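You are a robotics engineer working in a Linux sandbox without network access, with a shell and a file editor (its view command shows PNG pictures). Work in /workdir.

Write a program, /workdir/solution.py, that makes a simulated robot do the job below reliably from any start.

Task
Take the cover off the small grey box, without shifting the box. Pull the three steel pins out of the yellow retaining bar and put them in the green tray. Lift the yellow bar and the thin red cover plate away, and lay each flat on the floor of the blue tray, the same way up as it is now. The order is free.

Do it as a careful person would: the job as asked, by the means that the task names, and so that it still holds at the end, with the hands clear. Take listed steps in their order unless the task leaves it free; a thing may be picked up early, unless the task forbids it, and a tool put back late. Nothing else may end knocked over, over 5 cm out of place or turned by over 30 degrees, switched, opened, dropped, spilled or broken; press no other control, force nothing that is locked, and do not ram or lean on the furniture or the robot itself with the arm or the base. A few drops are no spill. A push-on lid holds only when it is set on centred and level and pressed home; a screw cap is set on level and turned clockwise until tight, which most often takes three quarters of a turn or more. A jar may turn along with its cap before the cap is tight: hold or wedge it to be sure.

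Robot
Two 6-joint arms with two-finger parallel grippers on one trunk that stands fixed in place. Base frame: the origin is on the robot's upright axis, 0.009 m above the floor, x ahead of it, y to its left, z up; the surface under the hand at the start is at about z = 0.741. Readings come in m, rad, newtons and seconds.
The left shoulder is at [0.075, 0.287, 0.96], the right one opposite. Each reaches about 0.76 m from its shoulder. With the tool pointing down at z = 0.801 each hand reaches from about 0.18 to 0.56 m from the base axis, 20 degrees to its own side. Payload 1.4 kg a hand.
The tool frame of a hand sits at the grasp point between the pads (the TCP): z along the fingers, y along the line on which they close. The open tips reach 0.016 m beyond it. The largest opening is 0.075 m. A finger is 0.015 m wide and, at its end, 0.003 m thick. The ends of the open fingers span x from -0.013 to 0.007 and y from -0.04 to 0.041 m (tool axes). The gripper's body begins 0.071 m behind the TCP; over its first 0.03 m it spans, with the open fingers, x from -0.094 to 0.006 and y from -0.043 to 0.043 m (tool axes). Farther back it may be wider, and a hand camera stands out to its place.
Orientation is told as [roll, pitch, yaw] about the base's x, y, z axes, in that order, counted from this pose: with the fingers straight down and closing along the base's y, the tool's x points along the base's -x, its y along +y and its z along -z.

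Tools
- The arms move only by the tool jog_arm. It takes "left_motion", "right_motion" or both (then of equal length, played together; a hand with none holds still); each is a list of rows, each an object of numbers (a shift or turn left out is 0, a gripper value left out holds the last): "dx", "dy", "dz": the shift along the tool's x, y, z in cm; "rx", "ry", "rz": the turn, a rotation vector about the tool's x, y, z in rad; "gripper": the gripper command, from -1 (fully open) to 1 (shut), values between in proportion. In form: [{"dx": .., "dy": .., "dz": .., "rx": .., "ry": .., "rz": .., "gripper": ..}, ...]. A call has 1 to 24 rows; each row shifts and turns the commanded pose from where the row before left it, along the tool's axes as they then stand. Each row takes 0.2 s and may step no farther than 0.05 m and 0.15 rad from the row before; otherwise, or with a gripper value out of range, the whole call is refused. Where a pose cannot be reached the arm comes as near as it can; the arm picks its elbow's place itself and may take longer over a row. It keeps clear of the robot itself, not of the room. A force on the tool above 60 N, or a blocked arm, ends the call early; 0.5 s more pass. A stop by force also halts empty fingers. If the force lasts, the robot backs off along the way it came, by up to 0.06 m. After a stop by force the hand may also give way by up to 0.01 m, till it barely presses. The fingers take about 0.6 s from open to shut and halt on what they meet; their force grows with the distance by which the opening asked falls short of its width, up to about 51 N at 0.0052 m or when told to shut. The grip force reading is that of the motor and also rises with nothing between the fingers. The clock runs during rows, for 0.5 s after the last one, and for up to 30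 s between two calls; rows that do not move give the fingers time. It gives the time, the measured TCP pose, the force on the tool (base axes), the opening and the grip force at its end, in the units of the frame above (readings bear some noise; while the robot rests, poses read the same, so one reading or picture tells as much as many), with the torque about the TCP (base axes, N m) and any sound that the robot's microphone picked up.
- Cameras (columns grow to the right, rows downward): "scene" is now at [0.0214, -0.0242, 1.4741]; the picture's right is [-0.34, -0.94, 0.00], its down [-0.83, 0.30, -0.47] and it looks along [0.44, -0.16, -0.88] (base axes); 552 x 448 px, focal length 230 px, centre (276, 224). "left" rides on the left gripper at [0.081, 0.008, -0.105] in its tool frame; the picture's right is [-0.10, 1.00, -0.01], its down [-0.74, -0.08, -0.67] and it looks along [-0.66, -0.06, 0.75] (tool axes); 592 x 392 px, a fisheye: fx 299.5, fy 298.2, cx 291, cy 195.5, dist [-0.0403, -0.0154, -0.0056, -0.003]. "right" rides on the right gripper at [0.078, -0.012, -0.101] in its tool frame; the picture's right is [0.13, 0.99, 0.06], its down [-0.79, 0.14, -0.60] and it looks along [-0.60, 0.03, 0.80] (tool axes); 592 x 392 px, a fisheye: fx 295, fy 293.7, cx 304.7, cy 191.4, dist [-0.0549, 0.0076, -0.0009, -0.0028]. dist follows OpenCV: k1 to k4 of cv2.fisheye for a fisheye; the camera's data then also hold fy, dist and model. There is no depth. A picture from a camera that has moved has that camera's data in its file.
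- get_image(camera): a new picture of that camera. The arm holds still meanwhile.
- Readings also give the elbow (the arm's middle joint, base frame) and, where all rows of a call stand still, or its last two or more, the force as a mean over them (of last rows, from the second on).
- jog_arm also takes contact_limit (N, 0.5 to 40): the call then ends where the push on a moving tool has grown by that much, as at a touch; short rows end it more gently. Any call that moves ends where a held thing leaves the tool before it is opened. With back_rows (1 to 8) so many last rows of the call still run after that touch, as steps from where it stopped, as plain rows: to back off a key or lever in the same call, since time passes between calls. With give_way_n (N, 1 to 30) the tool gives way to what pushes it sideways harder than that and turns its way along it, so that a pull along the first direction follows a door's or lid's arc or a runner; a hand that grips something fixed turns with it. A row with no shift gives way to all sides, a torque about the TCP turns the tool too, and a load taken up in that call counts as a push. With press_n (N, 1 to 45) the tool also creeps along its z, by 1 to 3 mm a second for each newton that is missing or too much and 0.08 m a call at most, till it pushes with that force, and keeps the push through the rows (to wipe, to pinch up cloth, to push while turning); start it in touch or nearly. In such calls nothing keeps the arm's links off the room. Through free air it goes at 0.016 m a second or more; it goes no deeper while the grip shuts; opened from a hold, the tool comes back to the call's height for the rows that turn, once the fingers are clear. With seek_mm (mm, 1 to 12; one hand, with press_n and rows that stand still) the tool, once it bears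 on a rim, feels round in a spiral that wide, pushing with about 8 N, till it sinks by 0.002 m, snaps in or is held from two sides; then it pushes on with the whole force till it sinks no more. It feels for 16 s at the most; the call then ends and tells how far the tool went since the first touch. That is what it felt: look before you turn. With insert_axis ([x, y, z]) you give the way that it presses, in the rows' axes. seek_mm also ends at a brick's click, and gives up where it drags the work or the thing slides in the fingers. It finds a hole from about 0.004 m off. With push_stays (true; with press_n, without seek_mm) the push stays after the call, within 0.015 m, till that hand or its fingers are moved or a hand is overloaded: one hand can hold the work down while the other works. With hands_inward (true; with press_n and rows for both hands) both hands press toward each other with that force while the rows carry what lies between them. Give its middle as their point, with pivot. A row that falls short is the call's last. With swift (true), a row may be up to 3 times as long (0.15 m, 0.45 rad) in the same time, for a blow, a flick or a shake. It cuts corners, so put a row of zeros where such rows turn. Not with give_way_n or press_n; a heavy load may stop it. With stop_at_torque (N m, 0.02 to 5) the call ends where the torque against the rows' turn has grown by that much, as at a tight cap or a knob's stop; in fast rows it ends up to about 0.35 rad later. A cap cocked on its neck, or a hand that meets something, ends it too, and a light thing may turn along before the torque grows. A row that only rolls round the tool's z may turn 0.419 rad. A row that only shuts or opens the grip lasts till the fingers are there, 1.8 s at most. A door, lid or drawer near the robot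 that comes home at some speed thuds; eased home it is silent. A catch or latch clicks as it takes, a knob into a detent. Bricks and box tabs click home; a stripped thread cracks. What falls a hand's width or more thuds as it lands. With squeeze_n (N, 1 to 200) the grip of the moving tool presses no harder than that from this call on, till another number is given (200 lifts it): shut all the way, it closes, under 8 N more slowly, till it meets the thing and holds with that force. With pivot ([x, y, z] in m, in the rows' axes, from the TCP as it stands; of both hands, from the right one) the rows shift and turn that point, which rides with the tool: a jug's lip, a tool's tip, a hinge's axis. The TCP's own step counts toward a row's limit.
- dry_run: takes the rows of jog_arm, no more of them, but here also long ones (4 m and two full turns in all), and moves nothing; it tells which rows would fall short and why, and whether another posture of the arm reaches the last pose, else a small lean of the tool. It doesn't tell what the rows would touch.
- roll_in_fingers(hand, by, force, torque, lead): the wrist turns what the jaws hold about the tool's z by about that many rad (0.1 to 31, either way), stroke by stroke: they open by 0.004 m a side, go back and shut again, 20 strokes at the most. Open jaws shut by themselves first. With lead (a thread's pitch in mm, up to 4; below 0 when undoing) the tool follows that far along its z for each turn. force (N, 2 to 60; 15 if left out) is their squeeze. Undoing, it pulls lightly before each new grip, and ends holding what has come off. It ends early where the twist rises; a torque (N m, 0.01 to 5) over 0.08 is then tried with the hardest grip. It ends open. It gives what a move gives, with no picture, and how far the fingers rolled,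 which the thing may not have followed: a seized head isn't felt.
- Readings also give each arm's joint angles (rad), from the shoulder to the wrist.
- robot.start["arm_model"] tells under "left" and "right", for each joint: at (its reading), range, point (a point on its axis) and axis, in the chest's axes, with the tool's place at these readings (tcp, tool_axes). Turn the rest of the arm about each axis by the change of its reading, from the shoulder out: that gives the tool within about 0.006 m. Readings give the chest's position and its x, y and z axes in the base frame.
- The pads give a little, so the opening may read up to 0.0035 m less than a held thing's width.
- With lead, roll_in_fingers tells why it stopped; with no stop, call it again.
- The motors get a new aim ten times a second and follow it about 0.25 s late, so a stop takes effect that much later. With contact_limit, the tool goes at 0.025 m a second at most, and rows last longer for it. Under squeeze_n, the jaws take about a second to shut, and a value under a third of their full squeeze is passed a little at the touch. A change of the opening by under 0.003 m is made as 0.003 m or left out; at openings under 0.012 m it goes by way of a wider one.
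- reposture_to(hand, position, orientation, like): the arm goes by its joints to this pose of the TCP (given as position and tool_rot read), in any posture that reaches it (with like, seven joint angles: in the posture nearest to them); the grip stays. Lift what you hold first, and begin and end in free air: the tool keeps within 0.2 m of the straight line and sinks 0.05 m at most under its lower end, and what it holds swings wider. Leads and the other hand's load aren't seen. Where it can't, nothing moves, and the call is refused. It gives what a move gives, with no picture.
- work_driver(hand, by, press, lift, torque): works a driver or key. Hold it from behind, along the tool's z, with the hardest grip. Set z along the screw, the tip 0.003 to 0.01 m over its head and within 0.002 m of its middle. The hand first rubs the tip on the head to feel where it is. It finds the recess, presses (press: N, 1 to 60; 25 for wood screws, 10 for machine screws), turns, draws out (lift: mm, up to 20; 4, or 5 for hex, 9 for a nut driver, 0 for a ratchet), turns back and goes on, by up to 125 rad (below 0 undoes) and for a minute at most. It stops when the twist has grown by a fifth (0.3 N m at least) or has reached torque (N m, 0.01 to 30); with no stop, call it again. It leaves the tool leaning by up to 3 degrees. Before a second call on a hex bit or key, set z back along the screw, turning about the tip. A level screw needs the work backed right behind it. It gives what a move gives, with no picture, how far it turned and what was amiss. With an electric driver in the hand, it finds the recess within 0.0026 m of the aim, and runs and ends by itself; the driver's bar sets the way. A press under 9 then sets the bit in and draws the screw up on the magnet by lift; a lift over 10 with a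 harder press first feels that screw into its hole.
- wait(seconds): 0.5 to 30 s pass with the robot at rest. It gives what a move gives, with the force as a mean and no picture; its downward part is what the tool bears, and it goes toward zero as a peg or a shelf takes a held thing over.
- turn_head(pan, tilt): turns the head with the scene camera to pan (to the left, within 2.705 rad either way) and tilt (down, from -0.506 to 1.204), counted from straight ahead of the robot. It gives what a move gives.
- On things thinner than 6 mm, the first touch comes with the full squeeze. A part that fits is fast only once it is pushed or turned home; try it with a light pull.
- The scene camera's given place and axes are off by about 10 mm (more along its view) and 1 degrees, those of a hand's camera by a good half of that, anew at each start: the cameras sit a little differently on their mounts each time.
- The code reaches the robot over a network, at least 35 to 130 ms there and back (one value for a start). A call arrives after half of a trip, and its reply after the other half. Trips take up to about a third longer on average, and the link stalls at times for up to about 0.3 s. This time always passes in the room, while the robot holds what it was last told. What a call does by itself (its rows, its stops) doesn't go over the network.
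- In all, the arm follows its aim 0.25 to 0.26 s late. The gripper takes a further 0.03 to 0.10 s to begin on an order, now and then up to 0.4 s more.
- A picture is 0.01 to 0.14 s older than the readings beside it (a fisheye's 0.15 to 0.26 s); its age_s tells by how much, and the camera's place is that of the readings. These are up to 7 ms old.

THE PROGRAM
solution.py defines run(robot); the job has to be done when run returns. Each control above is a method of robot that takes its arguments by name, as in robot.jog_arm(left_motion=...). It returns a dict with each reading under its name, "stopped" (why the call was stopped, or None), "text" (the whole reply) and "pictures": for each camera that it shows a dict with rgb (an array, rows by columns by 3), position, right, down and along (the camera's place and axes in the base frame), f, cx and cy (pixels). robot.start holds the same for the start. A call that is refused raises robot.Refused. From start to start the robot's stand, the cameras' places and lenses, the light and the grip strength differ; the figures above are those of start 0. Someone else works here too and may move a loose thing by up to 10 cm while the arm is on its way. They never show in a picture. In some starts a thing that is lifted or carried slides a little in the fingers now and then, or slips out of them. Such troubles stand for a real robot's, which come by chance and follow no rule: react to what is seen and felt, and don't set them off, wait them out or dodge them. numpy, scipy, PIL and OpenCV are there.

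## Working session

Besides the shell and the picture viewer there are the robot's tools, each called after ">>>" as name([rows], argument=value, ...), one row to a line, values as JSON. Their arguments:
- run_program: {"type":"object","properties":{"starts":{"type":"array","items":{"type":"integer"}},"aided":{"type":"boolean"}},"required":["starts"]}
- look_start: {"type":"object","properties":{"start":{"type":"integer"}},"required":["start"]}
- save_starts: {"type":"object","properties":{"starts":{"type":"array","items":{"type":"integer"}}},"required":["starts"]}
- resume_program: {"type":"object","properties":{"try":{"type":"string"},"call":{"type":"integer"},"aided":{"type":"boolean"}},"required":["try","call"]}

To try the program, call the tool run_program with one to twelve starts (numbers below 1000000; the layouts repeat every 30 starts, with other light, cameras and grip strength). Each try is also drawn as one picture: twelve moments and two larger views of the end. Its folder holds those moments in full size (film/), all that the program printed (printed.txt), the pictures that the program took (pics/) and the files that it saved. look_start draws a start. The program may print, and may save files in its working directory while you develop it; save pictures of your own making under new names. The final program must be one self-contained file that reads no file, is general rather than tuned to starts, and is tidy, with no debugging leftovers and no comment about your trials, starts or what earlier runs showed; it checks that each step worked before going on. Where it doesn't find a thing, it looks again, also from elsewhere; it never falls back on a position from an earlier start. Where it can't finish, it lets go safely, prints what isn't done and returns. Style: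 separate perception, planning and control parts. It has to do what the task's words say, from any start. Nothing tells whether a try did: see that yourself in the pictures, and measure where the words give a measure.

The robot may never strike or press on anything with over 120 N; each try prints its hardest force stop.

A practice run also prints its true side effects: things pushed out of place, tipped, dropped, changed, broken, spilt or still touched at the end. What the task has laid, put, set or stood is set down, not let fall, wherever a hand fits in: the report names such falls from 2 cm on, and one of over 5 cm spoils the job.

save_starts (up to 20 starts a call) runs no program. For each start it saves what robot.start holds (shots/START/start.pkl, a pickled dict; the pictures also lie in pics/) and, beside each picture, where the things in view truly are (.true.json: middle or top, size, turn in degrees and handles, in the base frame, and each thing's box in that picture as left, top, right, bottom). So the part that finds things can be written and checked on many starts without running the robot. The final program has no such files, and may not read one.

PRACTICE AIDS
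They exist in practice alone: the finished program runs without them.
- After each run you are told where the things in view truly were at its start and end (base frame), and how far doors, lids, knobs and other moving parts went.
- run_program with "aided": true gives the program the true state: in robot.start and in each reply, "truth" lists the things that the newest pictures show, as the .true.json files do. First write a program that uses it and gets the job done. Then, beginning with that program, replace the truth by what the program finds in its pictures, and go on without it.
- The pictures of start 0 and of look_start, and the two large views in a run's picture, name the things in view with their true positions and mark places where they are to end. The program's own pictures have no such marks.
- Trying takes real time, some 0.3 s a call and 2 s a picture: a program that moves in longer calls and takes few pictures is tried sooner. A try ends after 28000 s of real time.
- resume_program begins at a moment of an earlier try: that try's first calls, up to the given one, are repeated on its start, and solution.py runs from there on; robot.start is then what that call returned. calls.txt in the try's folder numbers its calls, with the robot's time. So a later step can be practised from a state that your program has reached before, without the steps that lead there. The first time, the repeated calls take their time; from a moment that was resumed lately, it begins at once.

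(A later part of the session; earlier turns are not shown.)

>>> run_program(starts=[156,157,158,159,160,161,162,163,164,165,166,167])

```text
start 156: the program ran to its end; ended at 318 s after 202 calls; force stops 0; side effects: none; picture: runs/027_start156/film.png
truly, at the start (base frame, m): dowel pin middle [0.517, -0.009, 0.833], turned -139.0 degrees; pass tray top [0.389, 0.051, 0.751], turned -49.0 degrees; dowel pin middle [0.433, -0.083, 0.833], turned -139.0 degrees; dowel pin holder middle [0.475, -0.046, 0.819], turned -139.0 degrees; workpiece tray top [0.581, -0.167, 0.751], turned -139.0 degrees; blank plate middle [0.475, -0.046, 0.809], turned -139.0 degrees; controller module middle [0.475, -0.046, 0.777], turned -49.0 degrees; pass tray middle [0.389, 0.051, 0.759], turned -49.0 degrees; workpiece tray middle [0.581, -0.167, 0.754], turned -139.0 degrees; cap screw middle [0.595, 0.121, 0.754], turned -114.0 degrees
truly, at the end (base frame, m): dowel pin middle [0.408, 0.068, 0.769], turned -139.0 degrees; pass tray top [0.389, 0.051, 0.751], turned -49.0 degrees; dowel pin middle [0.336, 0.038, 0.769], turned -80.0 degrees; dowel pin middle [0.372, 0.033, 0.769], turned -139.0 degrees; dowel pin holder middle [0.58, -0.164, 0.759], turned -179.0 degrees; workpiece tray top [0.581, -0.167, 0.751], turned -139.0 degrees; blank plate middle [0.577, -0.22, 0.753], turned -139.0 degrees; controller module middle [0.475, -0.047, 0.777], turned -49.0 degrees; pass tray middle [0.389, 0.051, 0.759], turned -49.0 degrees; workpiece tray middle [0.581, -0.167, 0.754], turned -139.0 degrees
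Trouble: the fingers have no good hold on the red plate
Done: the pins are in the green tray, and the bar and the plate lie flat in the blue tray.

start 157: the program ran to its end; ended at 332 s after 216 calls; force stops 0; side effects: none; picture: runs/027_start157/film.png
truly, at the start (base frame, m): dowel pin middle [0.541, 0.029, 0.834], turned -134.0 degrees; pass tray top [0.409, 0.08, 0.752], turned -44.0 degrees; dowel pin middle [0.502, -0.011, 0.834], turned -134.0 degrees; dowel pin middle [0.463, -0.051, 0.834], turned -134.0 degrees; dowel pin holder middle [0.502, -0.011, 0.82], turned -134.0 degrees; workpiece tray top [0.617, -0.123, 0.752], turned -134.0 degrees; blank plate middle [0.502, -0.011, 0.81], turned -134.0 degrees; controller module middle [0.502, -0.011, 0.778], turned -44.0 degrees; pass tray middle [0.409, 0.08, 0.76], turned -44.0 degrees; workpiece tray middle [0.617, -0.123, 0.755], turned -134.0 degrees; cap screw middle [0.629, 0.177, 0.755], turned 172.0 degrees
truly, at the end (base frame, m): dowel pin middle [0.432, 0.104, 0.77], turned -135.0 degrees; pass tray top [0.409, 0.08, 0.752], turned -44.0 degrees; dowel pin middle [0.359, 0.063, 0.77], turned -134.0 degrees; dowel pin middle [0.393, 0.063, 0.77], turned -134.0 degrees; dowel pin holder middle [0.614, -0.126, 0.76], turned -179.0 degrees; workpiece tray top [0.617, -0.123, 0.752], turned -134.0 degrees; blank plate middle [0.618, -0.073, 0.754], turned -135.0 degrees; controller module middle [0.502, -0.011, 0.778], turned -44.0 degrees; pass tray middle [0.409, 0.08, 0.76], turned -44.0 degrees
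Done: the pins are in the green tray, and the bar and the plate lie flat in the blue tray.

start 158: the program ran to its end; ended at 288 s after 180 calls; force stops 0; side effects: none; picture: runs/027_start158/film.png
truly, at the start (base frame, m): pass tray top [0.392, 0.024, 0.749], turned -50.0 degrees; dowel pin middle [0.474, -0.076, 0.831], turned -140.0 degrees; dowel pin middle [0.431, -0.112, 0.831], turned -140.0 degrees; dowel pin holder middle [0.474, -0.076, 0.817], turned -140.0 degrees; workpiece tray top [0.576, -0.2, 0.749], turned -140.0 degrees; blank plate middle [0.474, -0.076, 0.807], turned -140.0 degrees; controller module middle [0.474, -0.076, 0.775], turned -50.0 degrees; pass tray middle [0.392, 0.024, 0.757], turned -50.0 degrees; workpiece tray middle [0.576, -0.2, 0.752], turned -140.0 degrees; cap screw middle [0.665, 0.142, 0.752], turned 173.0 degrees
truly, at the end (base frame, m): dowel pin middle [0.42, 0.037, 0.767], turned -141.0 degrees; pass tray top [0.392, 0.024, 0.749], turned -50.0 degrees; dowel pin middle [0.385, 0.05, 0.767], turned -140.0 degrees; dowel pin middle [0.373, 0.009, 0.767], turned -141.0 degrees; dowel pin holder middle [0.574, -0.204, 0.757], turned 175.0 degrees; workpiece tray top [0.576, -0.2, 0.749], turned -140.0 degrees; blank plate middle [0.582, -0.15, 0.751], turned -141.0 degrees; controller module middle [0.474, -0.076, 0.775], turned -50.0 degrees; workpiece tray middle [0.576, -0.2, 0.752], turned -140.0 degrees; pass tray middle [0.392, 0.024, 0.757], turned -50.0 degrees
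Done: the pins are in the green tray, and the bar and the plate lie flat in the blue tray.

start 159: the program ran to its end; ended at 294 s after 190 calls; force stops 0; side effects: none; picture: runs/027_start159/film.png
truly, at the start (base frame, m): dowel pin middle [0.533, -0.013, 0.842], turned -140.0 degrees; pass tray top [0.406, 0.051, 0.76], turned -50.0 degrees; dowel pin middle [0.49, -0.049, 0.842], turned -140.0 degrees; dowel pin middle [0.447, -0.085, 0.842], turned -140.0 degrees; dowel pin holder middle [0.49, -0.049, 0.828], turned -140.0 degrees; workpiece tray top [0.593, -0.171, 0.76], turned -140.0 degrees; blank plate middle [0.49, -0.049, 0.818], turned -140.0 degrees; controller module middle [0.49, -0.049, 0.786], turned -50.0 degrees; workpiece tray middle [0.593, -0.171, 0.763], turned -140.0 degrees; pass tray middle [0.406, 0.051, 0.768], turned -50.0 degrees; cap screw middle [0.549, 0.147, 0.763], turned -89.0 degrees
truly, at the end (base frame, m): dowel pin middle [0.434, 0.074, 0.778], turned -140.0 degrees; pass tray top [0.406, 0.051, 0.76], turned -50.0 degrees; dowel pin middle [0.423, 0.033, 0.778], turned -141.0 degrees; dowel pin middle [0.389, 0.037, 0.778], turned -140.0 degrees; dowel pin holder middle [0.595, -0.171, 0.768], turned -180.0 degrees; workpiece tray top [0.593, -0.171, 0.76], turned -140.0 degrees; blank plate middle [0.589, -0.221, 0.762], turned -155.0 degrees; controller module middle [0.49, -0.049, 0.786], turned -50.0 degrees; pass tray middle [0.406, 0.051, 0.768], turned -50.0 degrees; cap screw middle [0.549, 0.147, 0.763], turned -89.0 degrees; workpiece tray middle [0.593, -0.171, 0.763], turned -140.0 degrees
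Done: the pins are in the green tray, and the bar and the plate lie flat in the blue tray.

start 160: the program ran to its end; ended at 294 s after 187 calls; force stops 0; side effects: none; picture: runs/027_start160/film.png
truly, at the start (base frame, m): pass tray top [0.43, 0.107, 0.763], turned -43.0 degrees; dowel pin middle [0.487, -0.023, 0.845], turned -133.0 degrees; dowel pin holder middle [0.525, 0.017, 0.831], turned -133.0 degrees; workpiece tray top [0.641, -0.092, 0.763], turned -133.0 degrees; blank plate middle [0.525, 0.017, 0.821], turned -133.0 degrees; controller module middle [0.525, 0.017, 0.789], turned -43.0 degrees; pass tray middle [0.43, 0.107, 0.771], turned -43.0 degrees; cap screw middle [0.563, 0.199, 0.766], turned -154.0 degrees; workpiece tray middle [0.641, -0.092, 0.766], turned -133.0 degrees
truly, at the end (base frame, m): dowel pin middle [0.459, 0.123, 0.781], turned -133.0 degrees; pass tray top [0.43, 0.107, 0.763], turned -43.0 degrees; dowel pin middle [0.424, 0.123, 0.781], turned -133.0 degrees; dowel pin middle [0.413, 0.088, 0.781], turned -133.0 degrees; dowel pin holder middle [0.636, -0.097, 0.771], turned -179.0 degrees; workpiece tray top [0.641, -0.092, 0.763], turned -133.0 degrees; blank plate middle [0.639, -0.044, 0.765], turned -134.0 degrees; controller module middle [0.525, 0.017, 0.789], turned -43.0 degrees; pass tray middle [0.43, 0.107, 0.771], turned -43.0 degrees; cap screw middle [0.563, 0.199, 0.766], turned -154.0 degrees
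Done: the pins are in the green tray, and the bar and the plate lie flat in the blue tray.

start 161: the program ran to its end; ended at 405 s after 246 calls; force stops 0; side effects: none; picture: runs/027_start161/film.png
truly, at the start (base frame, m): dowel pin middle [0.505, 0.05, 0.832], turned -130.0 degrees; pass tray top [0.37, 0.091, 0.75], turned -40.0 degrees; dowel pin middle [0.433, -0.036, 0.832], turned -130.0 degrees; dowel pin holder middle [0.469, 0.007, 0.818], turned -130.0 degrees; workpiece tray top [0.592, -0.096, 0.75], turned -130.0 degrees; blank plate middle [0.469, 0.007, 0.808], turned -130.0 degrees; controller module middle [0.469, 0.007, 0.776], turned -40.0 degrees; pass tray middle [0.37, 0.091, 0.758], turned -40.0 degrees; cap screw middle [0.575, 0.184, 0.753], turned -154.0 degrees; workpiece tray middle [0.592, -0.096, 0.753], turned -130.0 degrees
truly, at the end (base frame, m): dowel pin middle [0.395, 0.108, 0.768], turned -131.0 degrees; pass tray top [0.37, 0.091, 0.75], turned -40.0 degrees; dowel pin middle [0.32, 0.07, 0.768], turned -130.0 degrees; dowel pin middle [0.355, 0.076, 0.768], turned -128.0 degrees; dowel pin holder middle [0.555, -0.062, 0.758], turned -130.0 degrees; workpiece tray top [0.592, -0.096, 0.75], turned -130.0 degrees; blank plate middle [0.594, -0.122, 0.752], turned -130.0 degrees; controller module middle [0.469, 0.007, 0.776], turned -40.0 degrees; pass tray middle [0.37, 0.091, 0.758], turned -40.0 degrees; cap screw middle [0.575, 0.184, 0.753], turned -154.0 degrees
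Trouble: stopped in row 14 (right hand): the held thing left the tool; the commanded pose is now the measured one
Done: the pins are in the green tray, and the bar and the plate lie flat in the blue tray.
Not checked: the plate slipped out on the way, and its two faces look alike.

start 162: the program ran to its end; ended at 306 s after 186 calls; force stops 0; side effects: none; picture: runs/027_start162/film.png
truly, at the start (base frame, m): dowel pin middle [0.553, 0.033, 0.837], turned -137.0 degrees; pass tray top [0.423, 0.09, 0.755], turned -47.0 degrees; dowel pin middle [0.512, -0.005, 0.837], turned -137.0 degrees; dowel pin middle [0.471, -0.044, 0.837], turned -137.0 degrees; dowel pin holder middle [0.512, -0.005, 0.823], turned -137.0 degrees; workpiece tray top [0.621, -0.122, 0.755], turned -137.0 degrees; blank plate middle [0.512, -0.005, 0.813], turned -137.0 degrees; controller module middle [0.512, -0.005, 0.781], turned -47.0 degrees; pass tray middle [0.423, 0.09, 0.763], turned -47.0 degrees; workpiece tray middle [0.621, -0.122, 0.758], turned -137.0 degrees
truly, at the end (base frame, m): dowel pin middle [0.454, 0.107, 0.773], turned -138.0 degrees; pass tray top [0.423, 0.09, 0.755], turned -47.0 degrees; dowel pin middle [0.419, 0.107, 0.773], turned -137.0 degrees; dowel pin middle [0.404, 0.073, 0.773], turned -137.0 degrees; dowel pin holder middle [0.619, -0.127, 0.763], turned 178.0 degrees; workpiece tray top [0.621, -0.122, 0.755], turned -137.0 degrees; blank plate middle [0.624, -0.075, 0.757], turned -137.0 degrees; controller module middle [0.512, -0.005, 0.781], turned -47.0 degrees; pass tray middle [0.423, 0.09, 0.763], turned -47.0 degrees
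Done: the pins are in the green tray, and the bar and the plate lie flat in the blue tray.

start 163: the program ran to its end; ended at 353 s after 225 calls; force stops 0; side effects: none; picture: runs/027_start163/film.png
truly, at the start (base frame, m): dowel pin middle [0.525, 0.04, 0.831], turned -130.0 degrees; pass tray top [0.389, 0.081, 0.749], turned -40.0 degrees; dowel pin middle [0.489, -0.003, 0.831], turned -130.0 degrees; dowel pin middle [0.453, -0.046, 0.831], turned -130.0 degrees; dowel pin holder middle [0.489, -0.003, 0.817], turned -130.0 degrees; workpiece tray top [0.612, -0.105, 0.749], turned -130.0 degrees; blank plate middle [0.489, -0.003, 0.807], turned -130.0 degrees; controller module middle [0.489, -0.003, 0.775], turned -40.0 degrees; pass tray middle [0.389, 0.081, 0.757], turned -40.0 degrees; workpiece tray middle [0.612, -0.105, 0.752], turned -130.0 degrees; cap screw middle [0.52, 0.241, 0.752], turned -153.0 degrees
truly, at the end (base frame, m): dowel pin middle [0.416, 0.1, 0.767], turned -130.0 degrees; pass tray top [0.389, 0.081, 0.749], turned -40.0 degrees; dowel pin middle [0.34, 0.059, 0.767], turned -160.0 degrees; dowel pin middle [0.375, 0.063, 0.767], turned -124.0 degrees; dowel pin holder middle [0.608, -0.109, 0.757], turned -175.0 degrees; workpiece tray top [0.612, -0.105, 0.749], turned -130.0 degrees; blank plate middle [0.615, -0.054, 0.751], turned -55.0 degrees; controller module middle [0.489, -0.003, 0.775], turned -40.0 degrees; cap screw middle [0.52, 0.241, 0.752], turned -153.0 degrees; pass tray middle [0.389, 0.081, 0.757], turned -40.0 degrees
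Trouble: stopped in row 24 (right hand): the held thing left the tool; the commanded pose is now the measured one
Done: the pins are in the green tray, and the bar and the plate lie flat in the blue tray.
Not checked: the plate slipped out on the way, and its two faces look alike.

start 164: the program ran to its end; ended at 314 s after 195 calls; force stops 0; side effects: none; picture: runs/027_start164/film.png
truly, at the start (base frame, m): dowel pin middle [0.522, -0.01, 0.831], turned -138.0 degrees; pass tray top [0.393, 0.048, 0.749], turned -48.0 degrees; dowel pin middle [0.481, -0.048, 0.831], turned -138.0 degrees; dowel pin middle [0.439, -0.086, 0.831], turned -138.0 degrees; dowel pin holder middle [0.481, -0.048, 0.817], turned -138.0 degrees; workpiece tray top [0.589, -0.166, 0.749], turned -138.0 degrees; blank plate middle [0.481, -0.048, 0.807], turned -138.0 degrees; controller module middle [0.481, -0.048, 0.775], turned -48.0 degrees; pass tray middle [0.393, 0.048, 0.758], turned -48.0 degrees; workpiece tray middle [0.589, -0.166, 0.752], turned -138.0 degrees; cap screw middle [0.63, 0.188, 0.752], turned 168.0 degrees
truly, at the end (base frame, m): dowel pin middle [0.421, 0.063, 0.767], turned -138.0 degrees; pass tray top [0.393, 0.048, 0.749], turned -48.0 degrees; dowel pin middle [0.382, 0.07, 0.767], turned -108.0 degrees; dowel pin middle [0.377, 0.03, 0.767], turned -138.0 degrees; dowel pin holder middle [0.593, -0.168, 0.757], turned -173.0 degrees; workpiece tray top [0.589, -0.166, 0.749], turned -138.0 degrees; blank plate middle [0.586, -0.119, 0.751], turned -152.0 degrees; controller module middle [0.481, -0.048, 0.775], turned -48.0 degrees; pass tray middle [0.393, 0.048, 0.758], turned -48.0 degrees; workpiece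 tray middle [0.589, -0.166, 0.752], turned -138.0 degrees
Done: the pins are in the green tray, and the bar and the plate lie flat in the blue tray.

start 165: the program ran to its end; ended at 304 s after 200 calls; force stops 0; side effects: none; picture: runs/027_start165/film.png
truly, at the start (base frame, m): dowel pin middle [0.514, 0.025, 0.839], turned -95.0 degrees; pass tray top [0.379, -0.02, 0.757], turned -5.0 degrees; dowel pin middle [0.509, -0.031, 0.839], turned -95.0 degrees; dowel pin middle [0.504, -0.087, 0.839], turned -95.0 degrees; dowel pin holder middle [0.509, -0.031, 0.825], turned -95.0 degrees; workpiece tray top [0.668, -0.044, 0.757], turned -95.0 degrees; blank plate middle [0.509, -0.031, 0.815], turned -95.0 degrees; controller module middle [0.509, -0.031, 0.783], turned -5.0 degrees; pass tray middle [0.379, -0.02, 0.766], turned -5.0 degrees; cap screw middle [0.466, 0.157, 0.76], turned -56.0 degrees; workpiece tray middle [0.668, -0.044, 0.76], turned -95.0 degrees
truly, at the end (base frame, m): dowel pin middle [0.383, 0.012, 0.775], turned -96.0 degrees; pass tray top [0.379, -0.02, 0.757], turned -5.0 degrees; dowel pin middle [0.356, -0.011, 0.775], turned -94.0 degrees; dowel pin middle [0.378, -0.044, 0.775], turned -94.0 degrees; dowel pin holder middle [0.668, -0.05, 0.765], turned -140.0 degrees; workpiece tray top [0.668, -0.044, 0.757], turned -95.0 degrees; blank plate middle [0.639, -0.02, 0.759], turned -140.0 degrees; controller module middle [0.509, -0.031, 0.783], turned -5.0 degrees; cap screw middle [0.466, 0.157, 0.76], turned -56.0 degrees; pass tray middle [0.379, -0.02, 0.766], turned -5.0 degrees
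Done: the pins are in the green tray, and the bar and the plate lie flat in the blue tray.

start 166: the program ran to its end; ended at 333 s after 204 calls; force stops 0; side effects: none; picture: runs/027_start166/film.png
truly, at the start (base frame, m): dowel pin middle [0.534, 0.061, 0.845], turned -129.0 degrees; pass tray top [0.398, 0.098, 0.763], turned -39.0 degrees; dowel pin middle [0.499, 0.017, 0.845], turned -129.0 degrees; dowel pin holder middle [0.499, 0.017, 0.831], turned -129.0 degrees; workpiece tray top [0.624, -0.083, 0.763], turned -129.0 degrees; blank plate middle [0.499, 0.017, 0.821], turned -129.0 degrees; controller module middle [0.499, 0.017, 0.789], turned -39.0 degrees; pass tray middle [0.398, 0.098, 0.771], turned -39.0 degrees; workpiece tray middle [0.624, -0.083, 0.766], turned -129.0 degrees
truly, at the end (base frame, m): dowel pin middle [0.412, 0.117, 0.781], turned -129.0 degrees; pass tray top [0.398, 0.098, 0.763], turned -39.0 degrees; dowel pin middle [0.379, 0.114, 0.781], turned -129.0 degrees; dowel pin middle [0.379, 0.072, 0.781], turned -129.0 degrees; dowel pin holder middle [0.621, -0.087, 0.771], turned -174.0 degrees; workpiece tray top [0.624, -0.083, 0.763], turned -129.0 degrees; blank plate middle [0.618, -0.033, 0.765], turned -129.0 degrees; controller module middle [0.499, 0.017, 0.789], turned -39.0 degrees; pass tray middle [0.398, 0.098, 0.771], turned -39.0 degrees; cap screw middle [0.643, 0.254, 0.766], turned -70.0 degrees
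Done: the pins are in the green tray, and the bar and the plate lie flat in the blue tray.

start 167: the program ran to its end; ended at 332 s after 208 calls; force stops 0; side effects: none; picture: runs/027_start167/film.png
truly, at the start (base frame, m): dowel pin middle [0.519, 0.031, 0.827], turned -136.0 degrees; pass tray top [0.388, 0.084, 0.745], turned -46.0 degrees; dowel pin middle [0.479, -0.009, 0.827], turned -136.0 degrees; dowel pin middle [0.438, -0.048, 0.827], turned -136.0 degrees; dowel pin holder middle [0.479, -0.009, 0.813], turned -136.0 degrees; workpiece tray top [0.59, -0.123, 0.745], turned -136.0 degrees; blank plate middle [0.479, -0.009, 0.803], turned -136.0 degrees; controller module middle [0.479, -0.009, 0.771], turned -46.0 degrees; pass tray middle [0.388, 0.084, 0.754], turned -46.0 degrees; workpiece tray middle [0.59, -0.123, 0.748], turned -136.0 degrees; cap screw middle [0.615, 0.196, 0.749], turned -153.0 degrees
truly, at the end (base frame, m): dowel pin middle [0.407, 0.102, 0.763], turned -136.0 degrees; pass tray top [0.388, 0.084, 0.745], turned -46.0 degrees; dowel pin middle [0.337, 0.068, 0.763], turned -137.0 degrees; dowel pin middle [0.37, 0.066, 0.763], turned -135.0 degrees; dowel pin holder middle [0.587, -0.128, 0.753], turned 179.0 degrees; workpiece tray top [0.59, -0.123, 0.745], turned -136.0 degrees; blank plate middle [0.591, -0.074, 0.747], turned -136.0 degrees; controller module middle [0.479, -0.009, 0.771], turned -46.0 degrees; pass tray middle [0.388, 0.084, 0.754], turned -46.0 degrees; cap screw middle [0.615, 0.196, 0.749], turned -153.0 degrees
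Done: the pins are in the green tray, and the bar and the plate lie flat in the blue tray.
```

View /workdir/runs/027_start161/film.png

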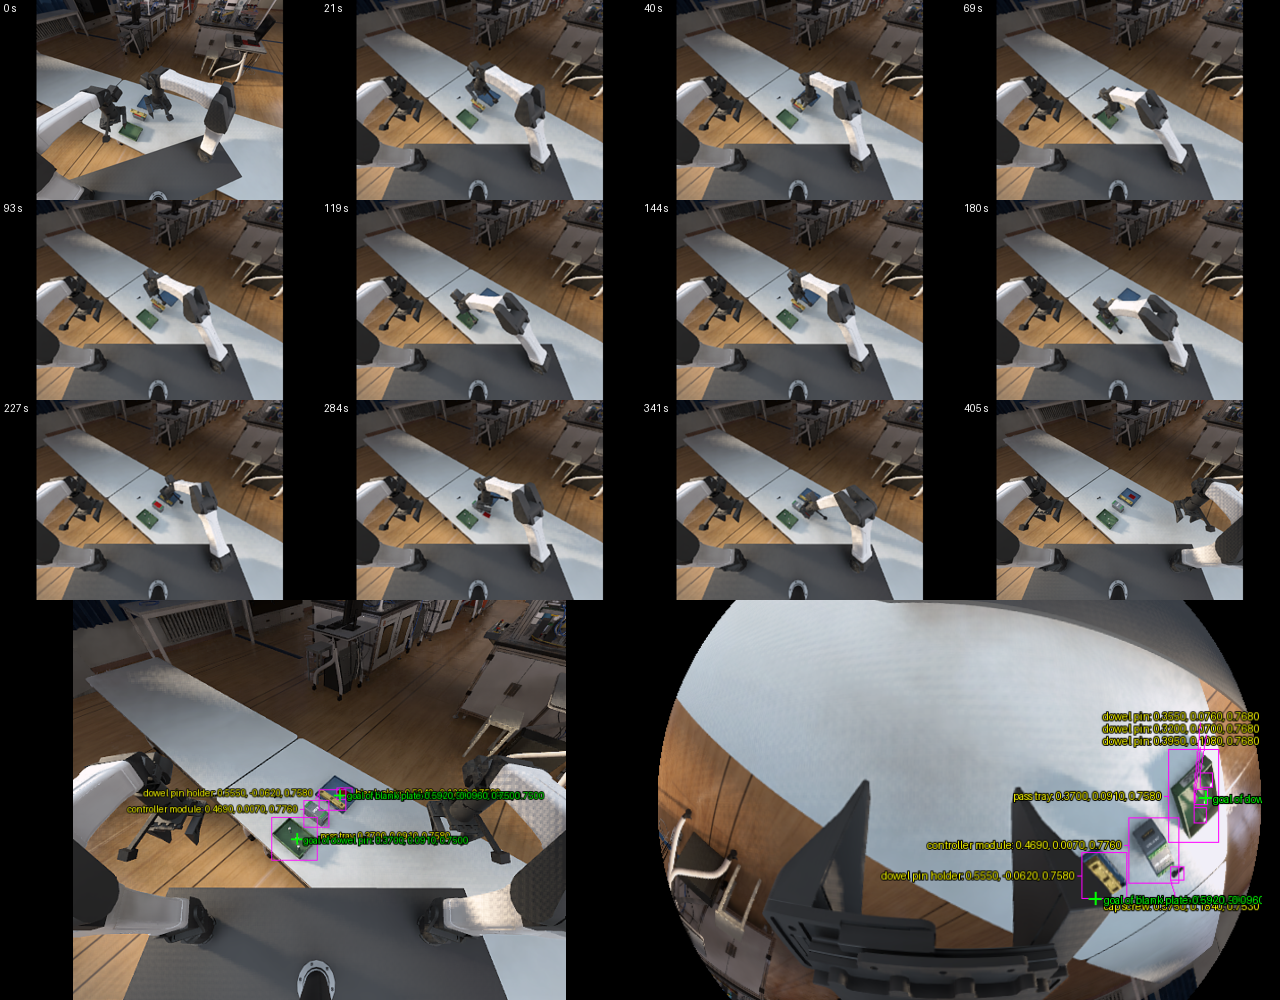

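View /workdir/runs/027_start163/film.png

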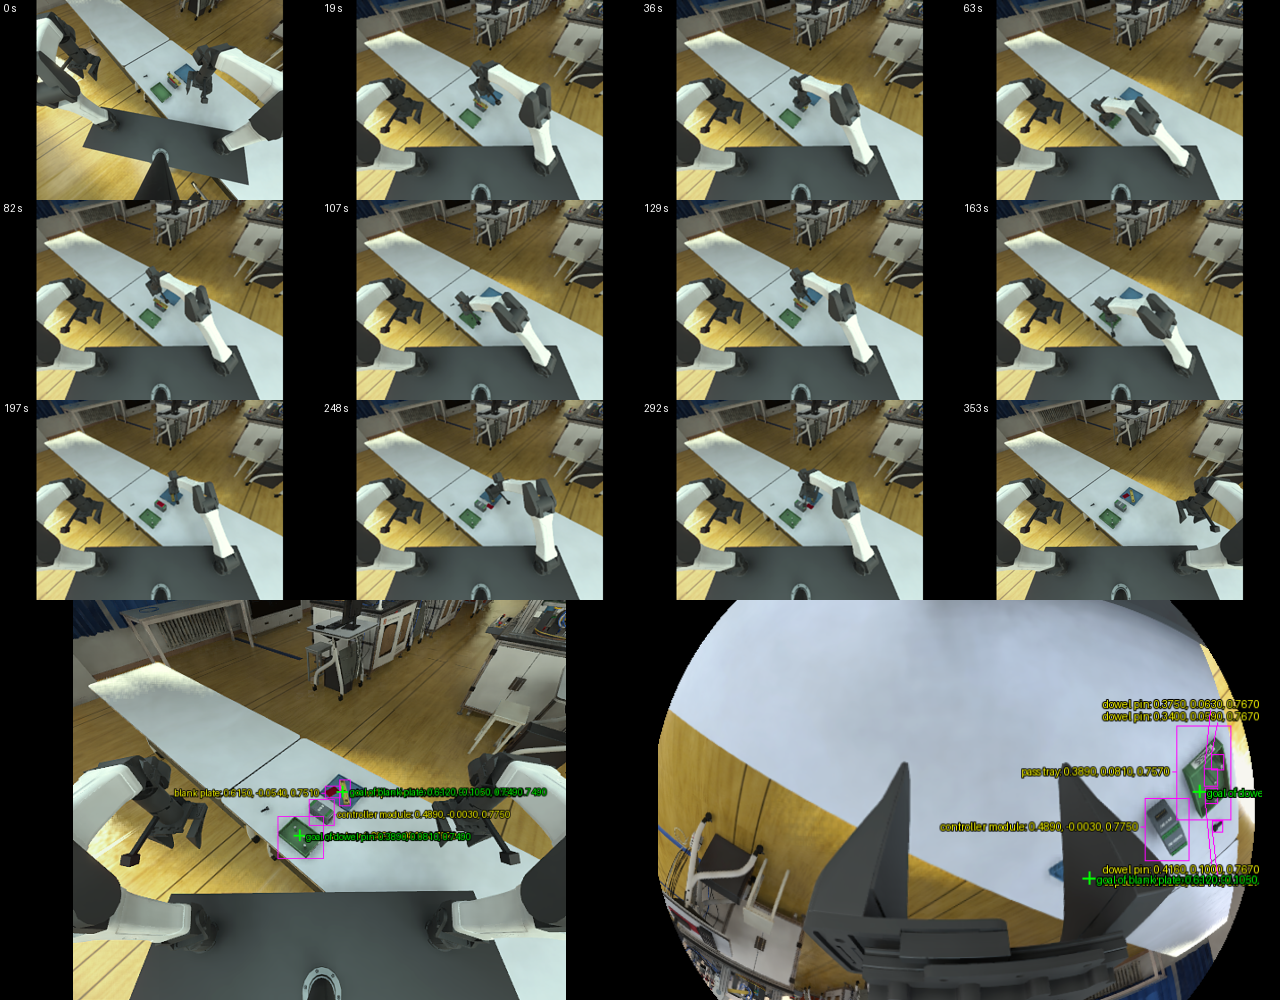

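```bash
cd /workdir && ls runs/027_start163 && tail -75 runs/027_start163/calls.txt | cut -c1-160
```

```text
calls.txt
film
film.png
pics
printed.txt
solution.py
151 231.2 s get_image
152 234.1 s jog_arm
153 234.2 s get_image
154 236.3 s jog_arm
155 237.3 s wait
156 237.4 s get_image
157 243.3 s jog_arm
158 244.0 s reposture_to
159 245.2 s jog_arm
160 248.1 s jog_arm
161 249.2 s wait
162 250.3 s jog_arm
163 253.7 s jog_arm
164 254.7 s wait
165 257.9 s jog_arm
166 258.9 s wait
167 258.9 s get_image
168 263.1 s jog_arm
169 264.1 s wait
170 264.2 s get_image
171 267.9 s jog_arm
172 268.9 s wait
173 268.9 s get_image
174 276.4 s jog_arm
175 277.4 s wait
176 277.5 s get_image
177 281.6 s jog_arm
178 282.6 s wait
179 282.7 s get_image
180 286.8 s jog_arm
181 287.8 s wait
182 288.8 s wait
183 288.9 s get_image
184 292.5 s jog_arm
185 296.4 s jog_arm
186 297.5 s wait
187 298.5 s wait
188 298.6 s get_image
189 301.1 s jog_arm
190 302.1 s wait
191 303.2 s wait
192 303.2 s get_image
193 305.6 s jog_arm
194 305.6 s get_image
195 307.9 s jog_arm
196 308.9 s wait
197 309.0 s get_image
198 313.8 s jog_arm
199 314.8 s wait
200 314.8 s get_image
201 317.2 s jog_arm
202 318.2 s wait
203 318.2 s get_image
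204 320.6 s jog_arm
205 321.6 s wait
206 321.6 s get_image
207 323.8 s jog_arm
208 326.9 s jog_arm
209 327.9 s wait
210 328.9 s wait
211 330.1 s jog_arm
212 330.1 s get_image
213 333.3 s jog_arm
214 334.3 s wait
215 335.4 s wait
216 335.4 s get_image
217 339.8 s jog_arm
218 340.8 s wait
219 340.8 s get_image
220 343.6 s jog_arm
221 344.7 s wait
222 344.7 s get_image
223 350.4 s jog_arm
224 351.6 s jog_arm
225 352.6 s wait
```

>>> run_program(starts=[300018,410059,520010,630021,740032,850013,960024,170035,280016,390027,500008,610019])

```text
start 300018: the program ran to its end; ended at 1111 s after 679 calls; force stops 0; side effects: none; picture: runs/028_start300018/film.png
truly, at the start (base frame, m): pass tray top [0.411, 0.072, 0.747], turned -46.0 degrees; dowel pin middle [0.501, -0.022, 0.829], turned -136.0 degrees; dowel pin middle [0.46, -0.061, 0.829], turned -136.0 degrees; dowel pin holder middle [0.501, -0.022, 0.815], turned -136.0 degrees; workpiece tray top [0.611, -0.138, 0.747], turned -136.0 degrees; blank plate middle [0.501, -0.022, 0.805], turned -136.0 degrees; controller module middle [0.501, -0.022, 0.773], turned -46.0 degrees; pass tray middle [0.411, 0.072, 0.755], turned -46.0 degrees; workpiece tray middle [0.611, -0.138, 0.75], turned -136.0 degrees; cap screw middle [0.584, 0.223, 0.75], turned -90.0 degrees
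truly, at the end (base frame, m): dowel pin middle [0.438, 0.087, 0.765], turned -137.0 degrees; pass tray top [0.411, 0.072, 0.747], turned -46.0 degrees; dowel pin middle [0.36, 0.056, 0.765], turned -174.0 degrees; dowel pin middle [0.393, 0.055, 0.765], turned -134.0 degrees; dowel pin holder middle [0.612, -0.134, 0.755], turned -176.0 degrees; workpiece tray top [0.611, -0.138, 0.747], turned -136.0 degrees; blank plate middle [0.519, -0.185, 0.753], turned -136.0 degrees; controller module middle [0.501, -0.022, 0.773], turned -46.0 degrees; pass tray middle [0.411, 0.072, 0.755], turned -46.0 degrees; cap screw middle [0.584, 0.223, 0.75], turned -90.0 degrees
Trouble: stopped in row 5 (right hand): the held thing left the tool; the commanded pose is now the measured one
Trouble: stopped in row 5 (right hand): the held thing left the tool; the commanded pose is now the measured one
Trouble: the fingers did not get round the red plate
Trouble: the fingers did not get round the red plate
Trouble: the fingers did not get round the red plate
Trouble: the fingers did not get round the red plate
Trouble: the fingers did not get round the red plate
Trouble: the fingers did not get round the red plate
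Trouble: the fingers did not get round the red plate
Trouble: the fingers did not get round the red plate
Trouble: the fingers did not get round the red plate
Trouble: the fingers did not get round the red plate
Not done: the red plate was not seen lying properly in the blue tray.
Not checked: the plate slipped out on the way, and its two faces look alike.

start 410059: the program ran to its end; ended at 468 s after 289 calls; force stops 0; side effects: none; picture: runs/028_start410059/film.png
truly, at the start (base frame, m): dowel pin middle [0.49, 0.062, 0.84], turned -130.0 degrees; pass tray top [0.355, 0.103, 0.758], turned -40.0 degrees; dowel pin middle [0.454, 0.019, 0.84], turned -130.0 degrees; dowel pin middle [0.418, -0.024, 0.84], turned -130.0 degrees; dowel pin holder middle [0.454, 0.019, 0.826], turned -130.0 degrees; workpiece tray top [0.576, -0.084, 0.758], turned -130.0 degrees; blank plate middle [0.454, 0.019, 0.816], turned -130.0 degrees; controller module middle [0.454, 0.019, 0.784], turned -40.0 degrees; pass tray middle [0.355, 0.103, 0.767], turned -40.0 degrees; workpiece tray middle [0.576, -0.084, 0.761], turned -130.0 degrees; cap screw middle [0.588, 0.258, 0.761], turned -150.0 degrees
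truly, at the end (base frame, m): dowel pin middle [0.377, 0.129, 0.776], turned -130.0 degrees; pass tray top [0.355, 0.103, 0.758], turned -40.0 degrees; dowel pin middle [0.311, 0.086, 0.776], turned -133.0 degrees; dowel pin middle [0.342, 0.085, 0.776], turned -112.0 degrees; dowel pin holder middle [0.58, -0.081, 0.766], turned -170.0 degrees; workpiece tray top [0.576, -0.084, 0.758], turned -130.0 degrees; blank plate middle [0.586, -0.13, 0.76], turned -146.0 degrees; controller module middle [0.454, 0.019, 0.784], turned -40.0 degrees; pass tray middle [0.355, 0.103, 0.767], turned -40.0 degrees; cap screw middle [0.588, 0.258, 0.761], turned -150.0 degrees
Trouble: stopped in row 24 (right hand): the held thing left the tool; the commanded pose is now the measured one
Trouble: the fingers did not get round the red plate
Done: the pins are in the green tray, and the bar and the plate lie flat in the blue tray.
Not checked: the plate slipped out on the way, and its two faces look alike.

start 520010: the program ran to its end; ended at 293 s after 182 calls; force stops 0; side effects: none; picture: runs/028_start520010/film.png
truly, at the start (base frame, m): dowel pin middle [0.551, 0.062, 0.841], turned -137.0 degrees; pass tray top [0.422, 0.12, 0.759], turned -47.0 degrees; dowel pin middle [0.469, -0.014, 0.841], turned -137.0 degrees; dowel pin holder middle [0.51, 0.024, 0.827], turned -137.0 degrees; workpiece tray top [0.618, -0.094, 0.759], turned -137.0 degrees; blank plate middle [0.51, 0.024, 0.817], turned -137.0 degrees; controller module middle [0.51, 0.024, 0.785], turned -47.0 degrees; pass tray middle [0.422, 0.12, 0.767], turned -47.0 degrees; workpiece tray middle [0.618, -0.094, 0.762], turned -137.0 degrees; cap screw middle [0.642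, 0.287, 0.762], turned -123.0 degrees
truly, at the end (base frame, m): dowel pin middle [0.445, 0.142, 0.777], turned -138.0 degrees; pass tray top [0.423, 0.121, 0.759], turned -47.0 degrees; dowel pin middle [0.404, 0.071, 0.777], turned -107.0 degrees; dowel pin middle [0.406, 0.106, 0.777], turned -137.0 degrees; dowel pin holder middle [0.615, -0.097, 0.767], turned 177.0 degrees; workpiece tray top [0.618, -0.094, 0.759], turned -137.0 degrees; blank plate middle [0.619, -0.044, 0.761], turned -137.0 degrees; controller module middle [0.51, 0.024, 0.785], turned -47.0 degrees; pass tray middle [0.423, 0.121, 0.767], turned -47.0 degrees; cap screw middle [0.642, 0.287, 0.762], turned -123.0 degrees
Done: the pins are in the green tray, and the bar and the plate lie flat in the blue tray.

start 630021: the program ran to its end; ended at 278 s after 177 calls; force stops 0; side effects: none; picture: runs/028_start630021/film.png
truly, at the start (base frame, m): dowel pin middle [0.527, 0.047, 0.843], turned -131.0 degrees; pass tray top [0.392, 0.091, 0.761], turned -41.0 degrees; dowel pin middle [0.49, 0.005, 0.843], turned -131.0 degrees; dowel pin middle [0.453, -0.037, 0.843], turned -131.0 degrees; dowel pin holder middle [0.49, 0.005, 0.829], turned -131.0 degrees; workpiece tray top [0.61, -0.1, 0.761], turned -131.0 degrees; blank plate middle [0.49, 0.005, 0.819], turned -131.0 degrees; controller module middle [0.49, 0.005, 0.787], turned -41.0 degrees; pass tray middle [0.392, 0.091, 0.77], turned -41.0 degrees; cap screw middle [0.604, 0.157, 0.765], turned -163.0 degrees; workpiece tray middle [0.61, -0.1, 0.764], turned -131.0 degrees
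truly, at the end (base frame, m): dowel pin middle [0.406, 0.109, 0.779], turned -132.0 degrees; pass tray top [0.392, 0.091, 0.761], turned -41.0 degrees; dowel pin middle [0.374, 0.097, 0.779], turned -102.0 degrees; dowel pin middle [0.371, 0.067, 0.779], turned -131.0 degrees; dowel pin holder middle [0.605, -0.104, 0.769], turned -176.0 degrees; workpiece tray top [0.61, -0.1, 0.761], turned -131.0 degrees; blank plate middle [0.604, -0.051, 0.763], turned -131.0 degrees; controller module middle [0.49, 0.005, 0.787], turned -41.0 degrees; pass tray middle [0.392, 0.091, 0.77], turned -41.0 degrees; cap screw middle [0.604, 0.157, 0.765], turned -163.0 degrees
Done: the pins are in the green tray, and the bar and the plate lie flat in the blue tray.

start 740032: the program ran to its end; ended at 328 s after 208 calls; force stops 0; side effects: none; picture: runs/028_start740032/film.png
truly, at the start (base frame, m): dowel pin middle [0.52, -0.008, 0.844], turned -137.0 degrees; pass tray top [0.391, 0.05, 0.762], turned -47.0 degrees; dowel pin middle [0.479, -0.046, 0.844], turned -137.0 degrees; dowel pin middle [0.438, -0.084, 0.844], turned -137.0 degrees; dowel pin holder middle [0.479, -0.046, 0.83], turned -137.0 degrees; workpiece tray top [0.587, -0.164, 0.762], turned -137.0 degrees; blank plate middle [0.479, -0.046, 0.82], turned -137.0 degrees; controller module middle [0.479, -0.046, 0.788], turned -47.0 degrees; pass tray middle [0.391, 0.05, 0.77], turned -47.0 degrees; cap screw middle [0.533, 0.179, 0.765], turned 178.0 degrees; workpiece tray middle [0.587, -0.164, 0.765], turned -137.0 degrees
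truly, at the end (base frame, m): dowel pin middle [0.415, 0.071, 0.78], turned -138.0 degrees; pass tray top [0.391, 0.05, 0.762], turned -47.0 degrees; dowel pin middle [0.34, 0.035, 0.78], turned -138.0 degrees; dowel pin middle [0.376, 0.035, 0.78], turned -137.0 degrees; dowel pin holder middle [0.584, -0.166, 0.77], turned 177.0 degrees; workpiece tray top [0.587, -0.164, 0.762], turned -137.0 degrees; blank plate middle [0.584, -0.112, 0.764], turned -138.0 degrees; controller module middle [0.479, -0.046, 0.788], turned -47.0 degrees; cap screw middle [0.533, 0.179, 0.765], turned 178.0 degrees; pass tray middle [0.391, 0.05, 0.77], turned -47.0 degrees; workpiece tray middle [0.587, -0.164, 0.765], turned -137.0 degrees
Trouble: stopped in row 10 (right hand): the held thing left the tool; the commanded pose is now the measured one
Done: the pins are in the green tray, and the bar and the plate lie flat in the blue tray.
Not checked: the plate slipped out on the way, and its two faces look alike.

start 850013: the program ran to its end; ended at 291 s after 184 calls; force stops 0; side effects: none; picture: runs/028_start850013/film.png
truly, at the start (base frame, m): dowel pin middle [0.521, 0.037, 0.836], turned -95.0 degrees; pass tray top [0.387, -0.008, 0.754], turned -5.0 degrees; dowel pin middle [0.516, -0.019, 0.836], turned -95.0 degrees; dowel pin middle [0.512, -0.075, 0.836], turned -95.0 degrees; dowel pin holder middle [0.516, -0.019, 0.822], turned -95.0 degrees; workpiece tray top [0.676, -0.032, 0.754], turned -95.0 degrees; blank plate middle [0.516, -0.019, 0.812], turned -95.0 degrees; controller module middle [0.516, -0.019, 0.78], turned -5.0 degrees; pass tray middle [0.387, -0.008, 0.762], turned -5.0 degrees; cap screw middle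 [0.441, 0.225, 0.757], turned -138.0 degrees
truly, at the end (base frame, m): dowel pin middle [0.389, 0.023, 0.772], turned -99.0 degrees; pass tray top [0.387, -0.008, 0.754], turned -5.0 degrees; dowel pin middle [0.41, -0.011, 0.772], turned -94.0 degrees; dowel pin middle [0.386, -0.032, 0.772], turned -93.0 degrees; dowel pin holder middle [0.675, -0.039, 0.762], turned -140.0 degrees; workpiece tray top [0.676, -0.032, 0.754], turned -95.0 degrees; blank plate middle [0.646, -0.002, 0.756], turned -124.0 degrees; controller module middle [0.516, -0.019, 0.78], turned -5.0 degrees; cap screw middle [0.441, 0.225, 0.757], turned -138.0 degrees; pass tray middle [0.387, -0.008, 0.762], turned -5.0 degrees
Done: the pins are in the green tray, and the bar and the plate lie flat in the blue tray.

start 960024: the program ran to its end; ended at 307 s after 187 calls; force stops 0; side effects: none; picture: runs/028_start960024/film.png
truly, at the start (base frame, m): dowel pin middle [0.518, 0.073, 0.84], turned -129.0 degrees; pass tray top [0.381, 0.111, 0.758], turned -39.0 degrees; dowel pin middle [0.483, 0.03, 0.84], turned -129.0 degrees; dowel pin middle [0.448, -0.014, 0.84], turned -129.0 degrees; dowel pin holder middle [0.483, 0.03, 0.826], turned -129.0 degrees; workpiece tray top [0.608, -0.07, 0.758], turned -129.0 degrees; blank plate middle [0.483, 0.03, 0.816], turned -129.0 degrees; controller module middle [0.483, 0.03, 0.784], turned -39.0 degrees; pass tray middle [0.381, 0.111, 0.767], turned -39.0 degrees; cap screw middle [0.528, 0.255, 0.762], turned -87.0 degrees; workpiece tray middle [0.608, -0.07, 0.761], turned -129.0 degrees
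truly, at the end (base frame, m): dowel pin middle [0.396, 0.13, 0.776], turned -129.0 degrees; pass tray top [0.381, 0.111, 0.758], turned -39.0 degrees; dowel pin middle [0.395, 0.09, 0.776], turned -159.0 degrees; dowel pin middle [0.364, 0.086, 0.776], turned -130.0 degrees; dowel pin holder middle [0.603, -0.076, 0.766], turned -174.0 degrees; workpiece tray top [0.608, -0.07, 0.758], turned -129.0 degrees; blank plate middle [0.603, -0.022, 0.76], turned -128.0 degrees; controller module middle [0.483, 0.03, 0.784], turned -39.0 degrees; cap screw middle [0.528, 0.255, 0.762], turned -87.0 degrees; pass tray middle [0.381, 0.111, 0.767], turned -39.0 degrees
Done: the pins are in the green tray, and the bar and the plate lie flat in the blue tray.

start 170035: the program ran to its end; ended at 295 s after 193 calls; force stops 0; side effects: none; picture: runs/028_start170035/film.png
truly, at the start (base frame, m): dowel pin middle [0.545, 0.031, 0.841], turned -136.0 degrees; pass tray top [0.414, 0.086, 0.759], turned -46.0 degrees; dowel pin middle [0.504, -0.008, 0.841], turned -136.0 degrees; dowel pin middle [0.464, -0.046, 0.841], turned -136.0 degrees; dowel pin holder middle [0.504, -0.008, 0.827], turned -136.0 degrees; workpiece tray top [0.615, -0.123, 0.759], turned -136.0 degrees; blank plate middle [0.504, -0.008, 0.817], turned -136.0 degrees; controller module middle [0.504, -0.008, 0.785], turned -46.0 degrees; pass tray middle [0.414, 0.086, 0.768], turned -46.0 degrees; workpiece tray middle [0.615, -0.123, 0.762], turned -136.0 degrees; cap screw middle [0.644, 0.182, 0.763], turned 168.0 degrees
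truly, at the end (base frame, m): dowel pin middle [0.432, 0.103, 0.777], turned -136.0 degrees; pass tray top [0.414, 0.086, 0.759], turned -46.0 degrees; dowel pin middle [0.397, 0.037, 0.777], turned -137.0 degrees; dowel pin middle [0.387, 0.072, 0.777], turned -136.0 degrees; dowel pin holder middle [0.611, -0.126, 0.767], turned 179.0 degrees; workpiece tray top [0.615, -0.123, 0.759], turned -136.0 degrees; blank plate middle [0.614, -0.075, 0.761], turned -137.0 degrees; controller module middle [0.504, -0.008, 0.785], turned -46.0 degrees; pass tray middle [0.414, 0.086, 0.768], turned -46.0 degrees
Done: the pins are in the green tray, and the bar and the plate lie flat in the blue tray.

start 280016: the program ran to its end; ended at 309 s after 203 calls; force stops 0; side effects: none; picture: runs/028_start280016/film.png
truly, at the start (base frame, m): pass tray top [0.416, 0.09, 0.763], turned -45.0 degrees; dowel pin middle [0.468, -0.042, 0.845], turned -135.0 degrees; dowel pin holder middle [0.507, -0.002, 0.831], turned -135.0 degrees; workpiece tray top [0.62, -0.116, 0.763], turned -135.0 degrees; blank plate middle [0.507, -0.002, 0.821], turned -135.0 degrees; controller module middle [0.507, -0.002, 0.789], turned -45.0 degrees; pass tray middle [0.416, 0.09, 0.772], turned -45.0 degrees; cap screw middle [0.561, 0.241, 0.766], turned -104.0 degrees; workpiece tray middle [0.62, -0.116, 0.766], turned -135.0 degrees
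truly, at the end (base frame, m): dowel pin middle [0.433, 0.105, 0.781], turned -136.0 degrees; pass tray top [0.416, 0.09, 0.763], turned -45.0 degrees; dowel pin middle [0.427, 0.068, 0.781], turned -135.0 degrees; dowel pin middle [0.388, 0.075, 0.781], turned -133.0 degrees; dowel pin holder middle [0.615, -0.12, 0.771], turned 180.0 degrees; workpiece tray top [0.62, -0.116, 0.763], turned -135.0 degrees; blank plate middle [0.619, -0.068, 0.765], turned -135.0 degrees; controller module middle [0.507, -0.002, 0.789], turned -45.0 degrees; pass tray middle [0.416, 0.09, 0.772], turned -45.0 degrees; cap screw middle [0.561, 0.241, 0.766], turned -104.0 degrees
Trouble: the fingers have no good hold on the red plate
Done: the pins are in the green tray, and the bar and the plate lie flat in the blue tray.

start 390027: the program ran to its end; ended at 358 s after 228 calls; force stops 0; side effects: none; picture: runs/028_start390027/film.png
truly, at the start (base frame, m): dowel pin middle [0.555, 0.027, 0.835], turned -136.0 degrees; pass tray top [0.425, 0.083, 0.753], turned -46.0 degrees; dowel pin middle [0.474, -0.05, 0.835], turned -136.0 degrees; dowel pin holder middle [0.515, -0.012, 0.821], turned -136.0 degrees; workpiece tray top [0.625, -0.127, 0.753], turned -136.0 degrees; blank plate middle [0.515, -0.012, 0.811], turned -136.0 degrees; controller module middle [0.515, -0.012, 0.779], turned -46.0 degrees; pass tray middle [0.425, 0.083, 0.762], turned -46.0 degrees; cap screw middle [0.579, 0.156, 0.756], turned -88.0 degrees; workpiece tray middle [0.625, -0.127, 0.756], turned -136.0 degrees
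truly, at the end (base frame, m): dowel pin middle [0.442, 0.099, 0.771], turned -136.0 degrees; pass tray top [0.425, 0.083, 0.753], turned -46.0 degrees; dowel pin middle [0.432, 0.068, 0.771], turned -137.0 degrees; dowel pin middle [0.395, 0.068, 0.771], turned -136.0 degrees; dowel pin holder middle [0.622, -0.132, 0.761], turned 178.0 degrees; workpiece tray top [0.625, -0.127, 0.753], turned -136.0 degrees; blank plate middle [0.627, -0.078, 0.755], turned -137.0 degrees; controller module middle [0.515, -0.012, 0.779], turned -46.0 degrees; pass tray middle [0.425, 0.083, 0.762], turned -46.0 degrees; cap screw middle [0.579, 0.156, 0.756], turned -88.0 degrees
Trouble: stopped in row 5 (right hand): the held thing left the tool; the commanded pose is now the measured one
Done: the pins are in the green tray, and the bar and the plate lie flat in the blue tray.

start 500008: the program ran to its end; ended at 322 s after 215 calls; force stops 0; side effects: none; picture: runs/028_start500008/film.png
truly, at the start (base frame, m): pass tray top [0.406, 0.065, 0.75], turned -46.0 degrees; dowel pin middle [0.456, -0.068, 0.832], turned -136.0 degrees; dowel pin holder middle [0.496, -0.029, 0.818], turned -136.0 degrees; workpiece tray top [0.607, -0.144, 0.75], turned -136.0 degrees; blank plate middle [0.496, -0.029, 0.808], turned -136.0 degrees; controller module middle [0.496, -0.029, 0.776], turned -46.0 degrees; pass tray middle [0.406, 0.065, 0.759], turned -46.0 degrees; workpiece tray middle [0.607, -0.144, 0.753], turned -136.0 degrees; cap screw middle [0.621, 0.211, 0.753], turned -83.0 degrees
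truly, at the end (base frame, m): dowel pin middle [0.434, 0.078, 0.768], turned -137.0 degrees; pass tray top [0.406, 0.065, 0.75], turned -46.0 degrees; dowel pin middle [0.355, 0.049, 0.768], turned -166.0 degrees; dowel pin middle [0.391, 0.049, 0.768], turned -133.0 degrees; dowel pin holder middle [0.607, -0.139, 0.758], turned -176.0 degrees; workpiece tray top [0.607, -0.144, 0.75], turned -136.0 degrees; blank plate middle [0.606, -0.186, 0.752], turned -166.0 degrees; controller module middle [0.496, -0.029, 0.776], turned -46.0 degrees; pass tray middle [0.406, 0.065, 0.759], turned -46.0 degrees; cap screw middle [0.621, 0.211, 0.753], turned -83.0 degrees
Done: the pins are in the green tray, and the bar and the plate lie flat in the blue tray.

start 610019: the program ran to its end; ended at 307 s after 203 calls; force stops 0; side effects: none; picture: runs/028_start610019/film.png
truly, at the start (base frame, m): dowel pin middle [0.557, 0.031, 0.834], turned -135.0 degrees; pass tray top [0.425, 0.084, 0.752], turned -45.0 degrees; dowel pin middle [0.517, -0.008, 0.834], turned -135.0 degrees; dowel pin middle [0.477, -0.048, 0.834], turned -135.0 degrees; dowel pin holder middle [0.517, -0.008, 0.82], turned -135.0 degrees; workpiece tray top [0.629, -0.122, 0.752], turned -135.0 degrees; blank plate middle [0.517, -0.008, 0.81], turned -135.0 degrees; controller module middle [0.517, -0.008, 0.778], turned -45.0 degrees; pass tray middle [0.425, 0.084, 0.761], turned -45.0 degrees; cap screw middle [0.58, 0.148, 0.755], turned -119.0 degrees
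truly, at the end (base frame, m): dowel pin middle [0.442, 0.1, 0.77], turned -136.0 degrees; pass tray top [0.425, 0.084, 0.752], turned -45.0 degrees; dowel pin middle [0.431, 0.067, 0.77], turned -166.0 degrees; dowel pin middle [0.397, 0.072, 0.77], turned -134.0 degrees; dowel pin holder middle [0.627, -0.125, 0.76], turned 179.0 degrees; workpiece tray top [0.629, -0.122, 0.752], turned -135.0 degrees; blank plate middle [0.63, -0.075, 0.754], turned -135.0 degrees; controller module middle [0.517, -0.008, 0.778], turned -45.0 degrees; pass tray middle [0.425, 0.084, 0.761], turned -45.0 degrees; cap screw middle [0.58, 0.148, 0.755], turned -119.0 degrees
Done: the pins are in the green tray, and the bar and the plate lie flat in the blue tray.
```

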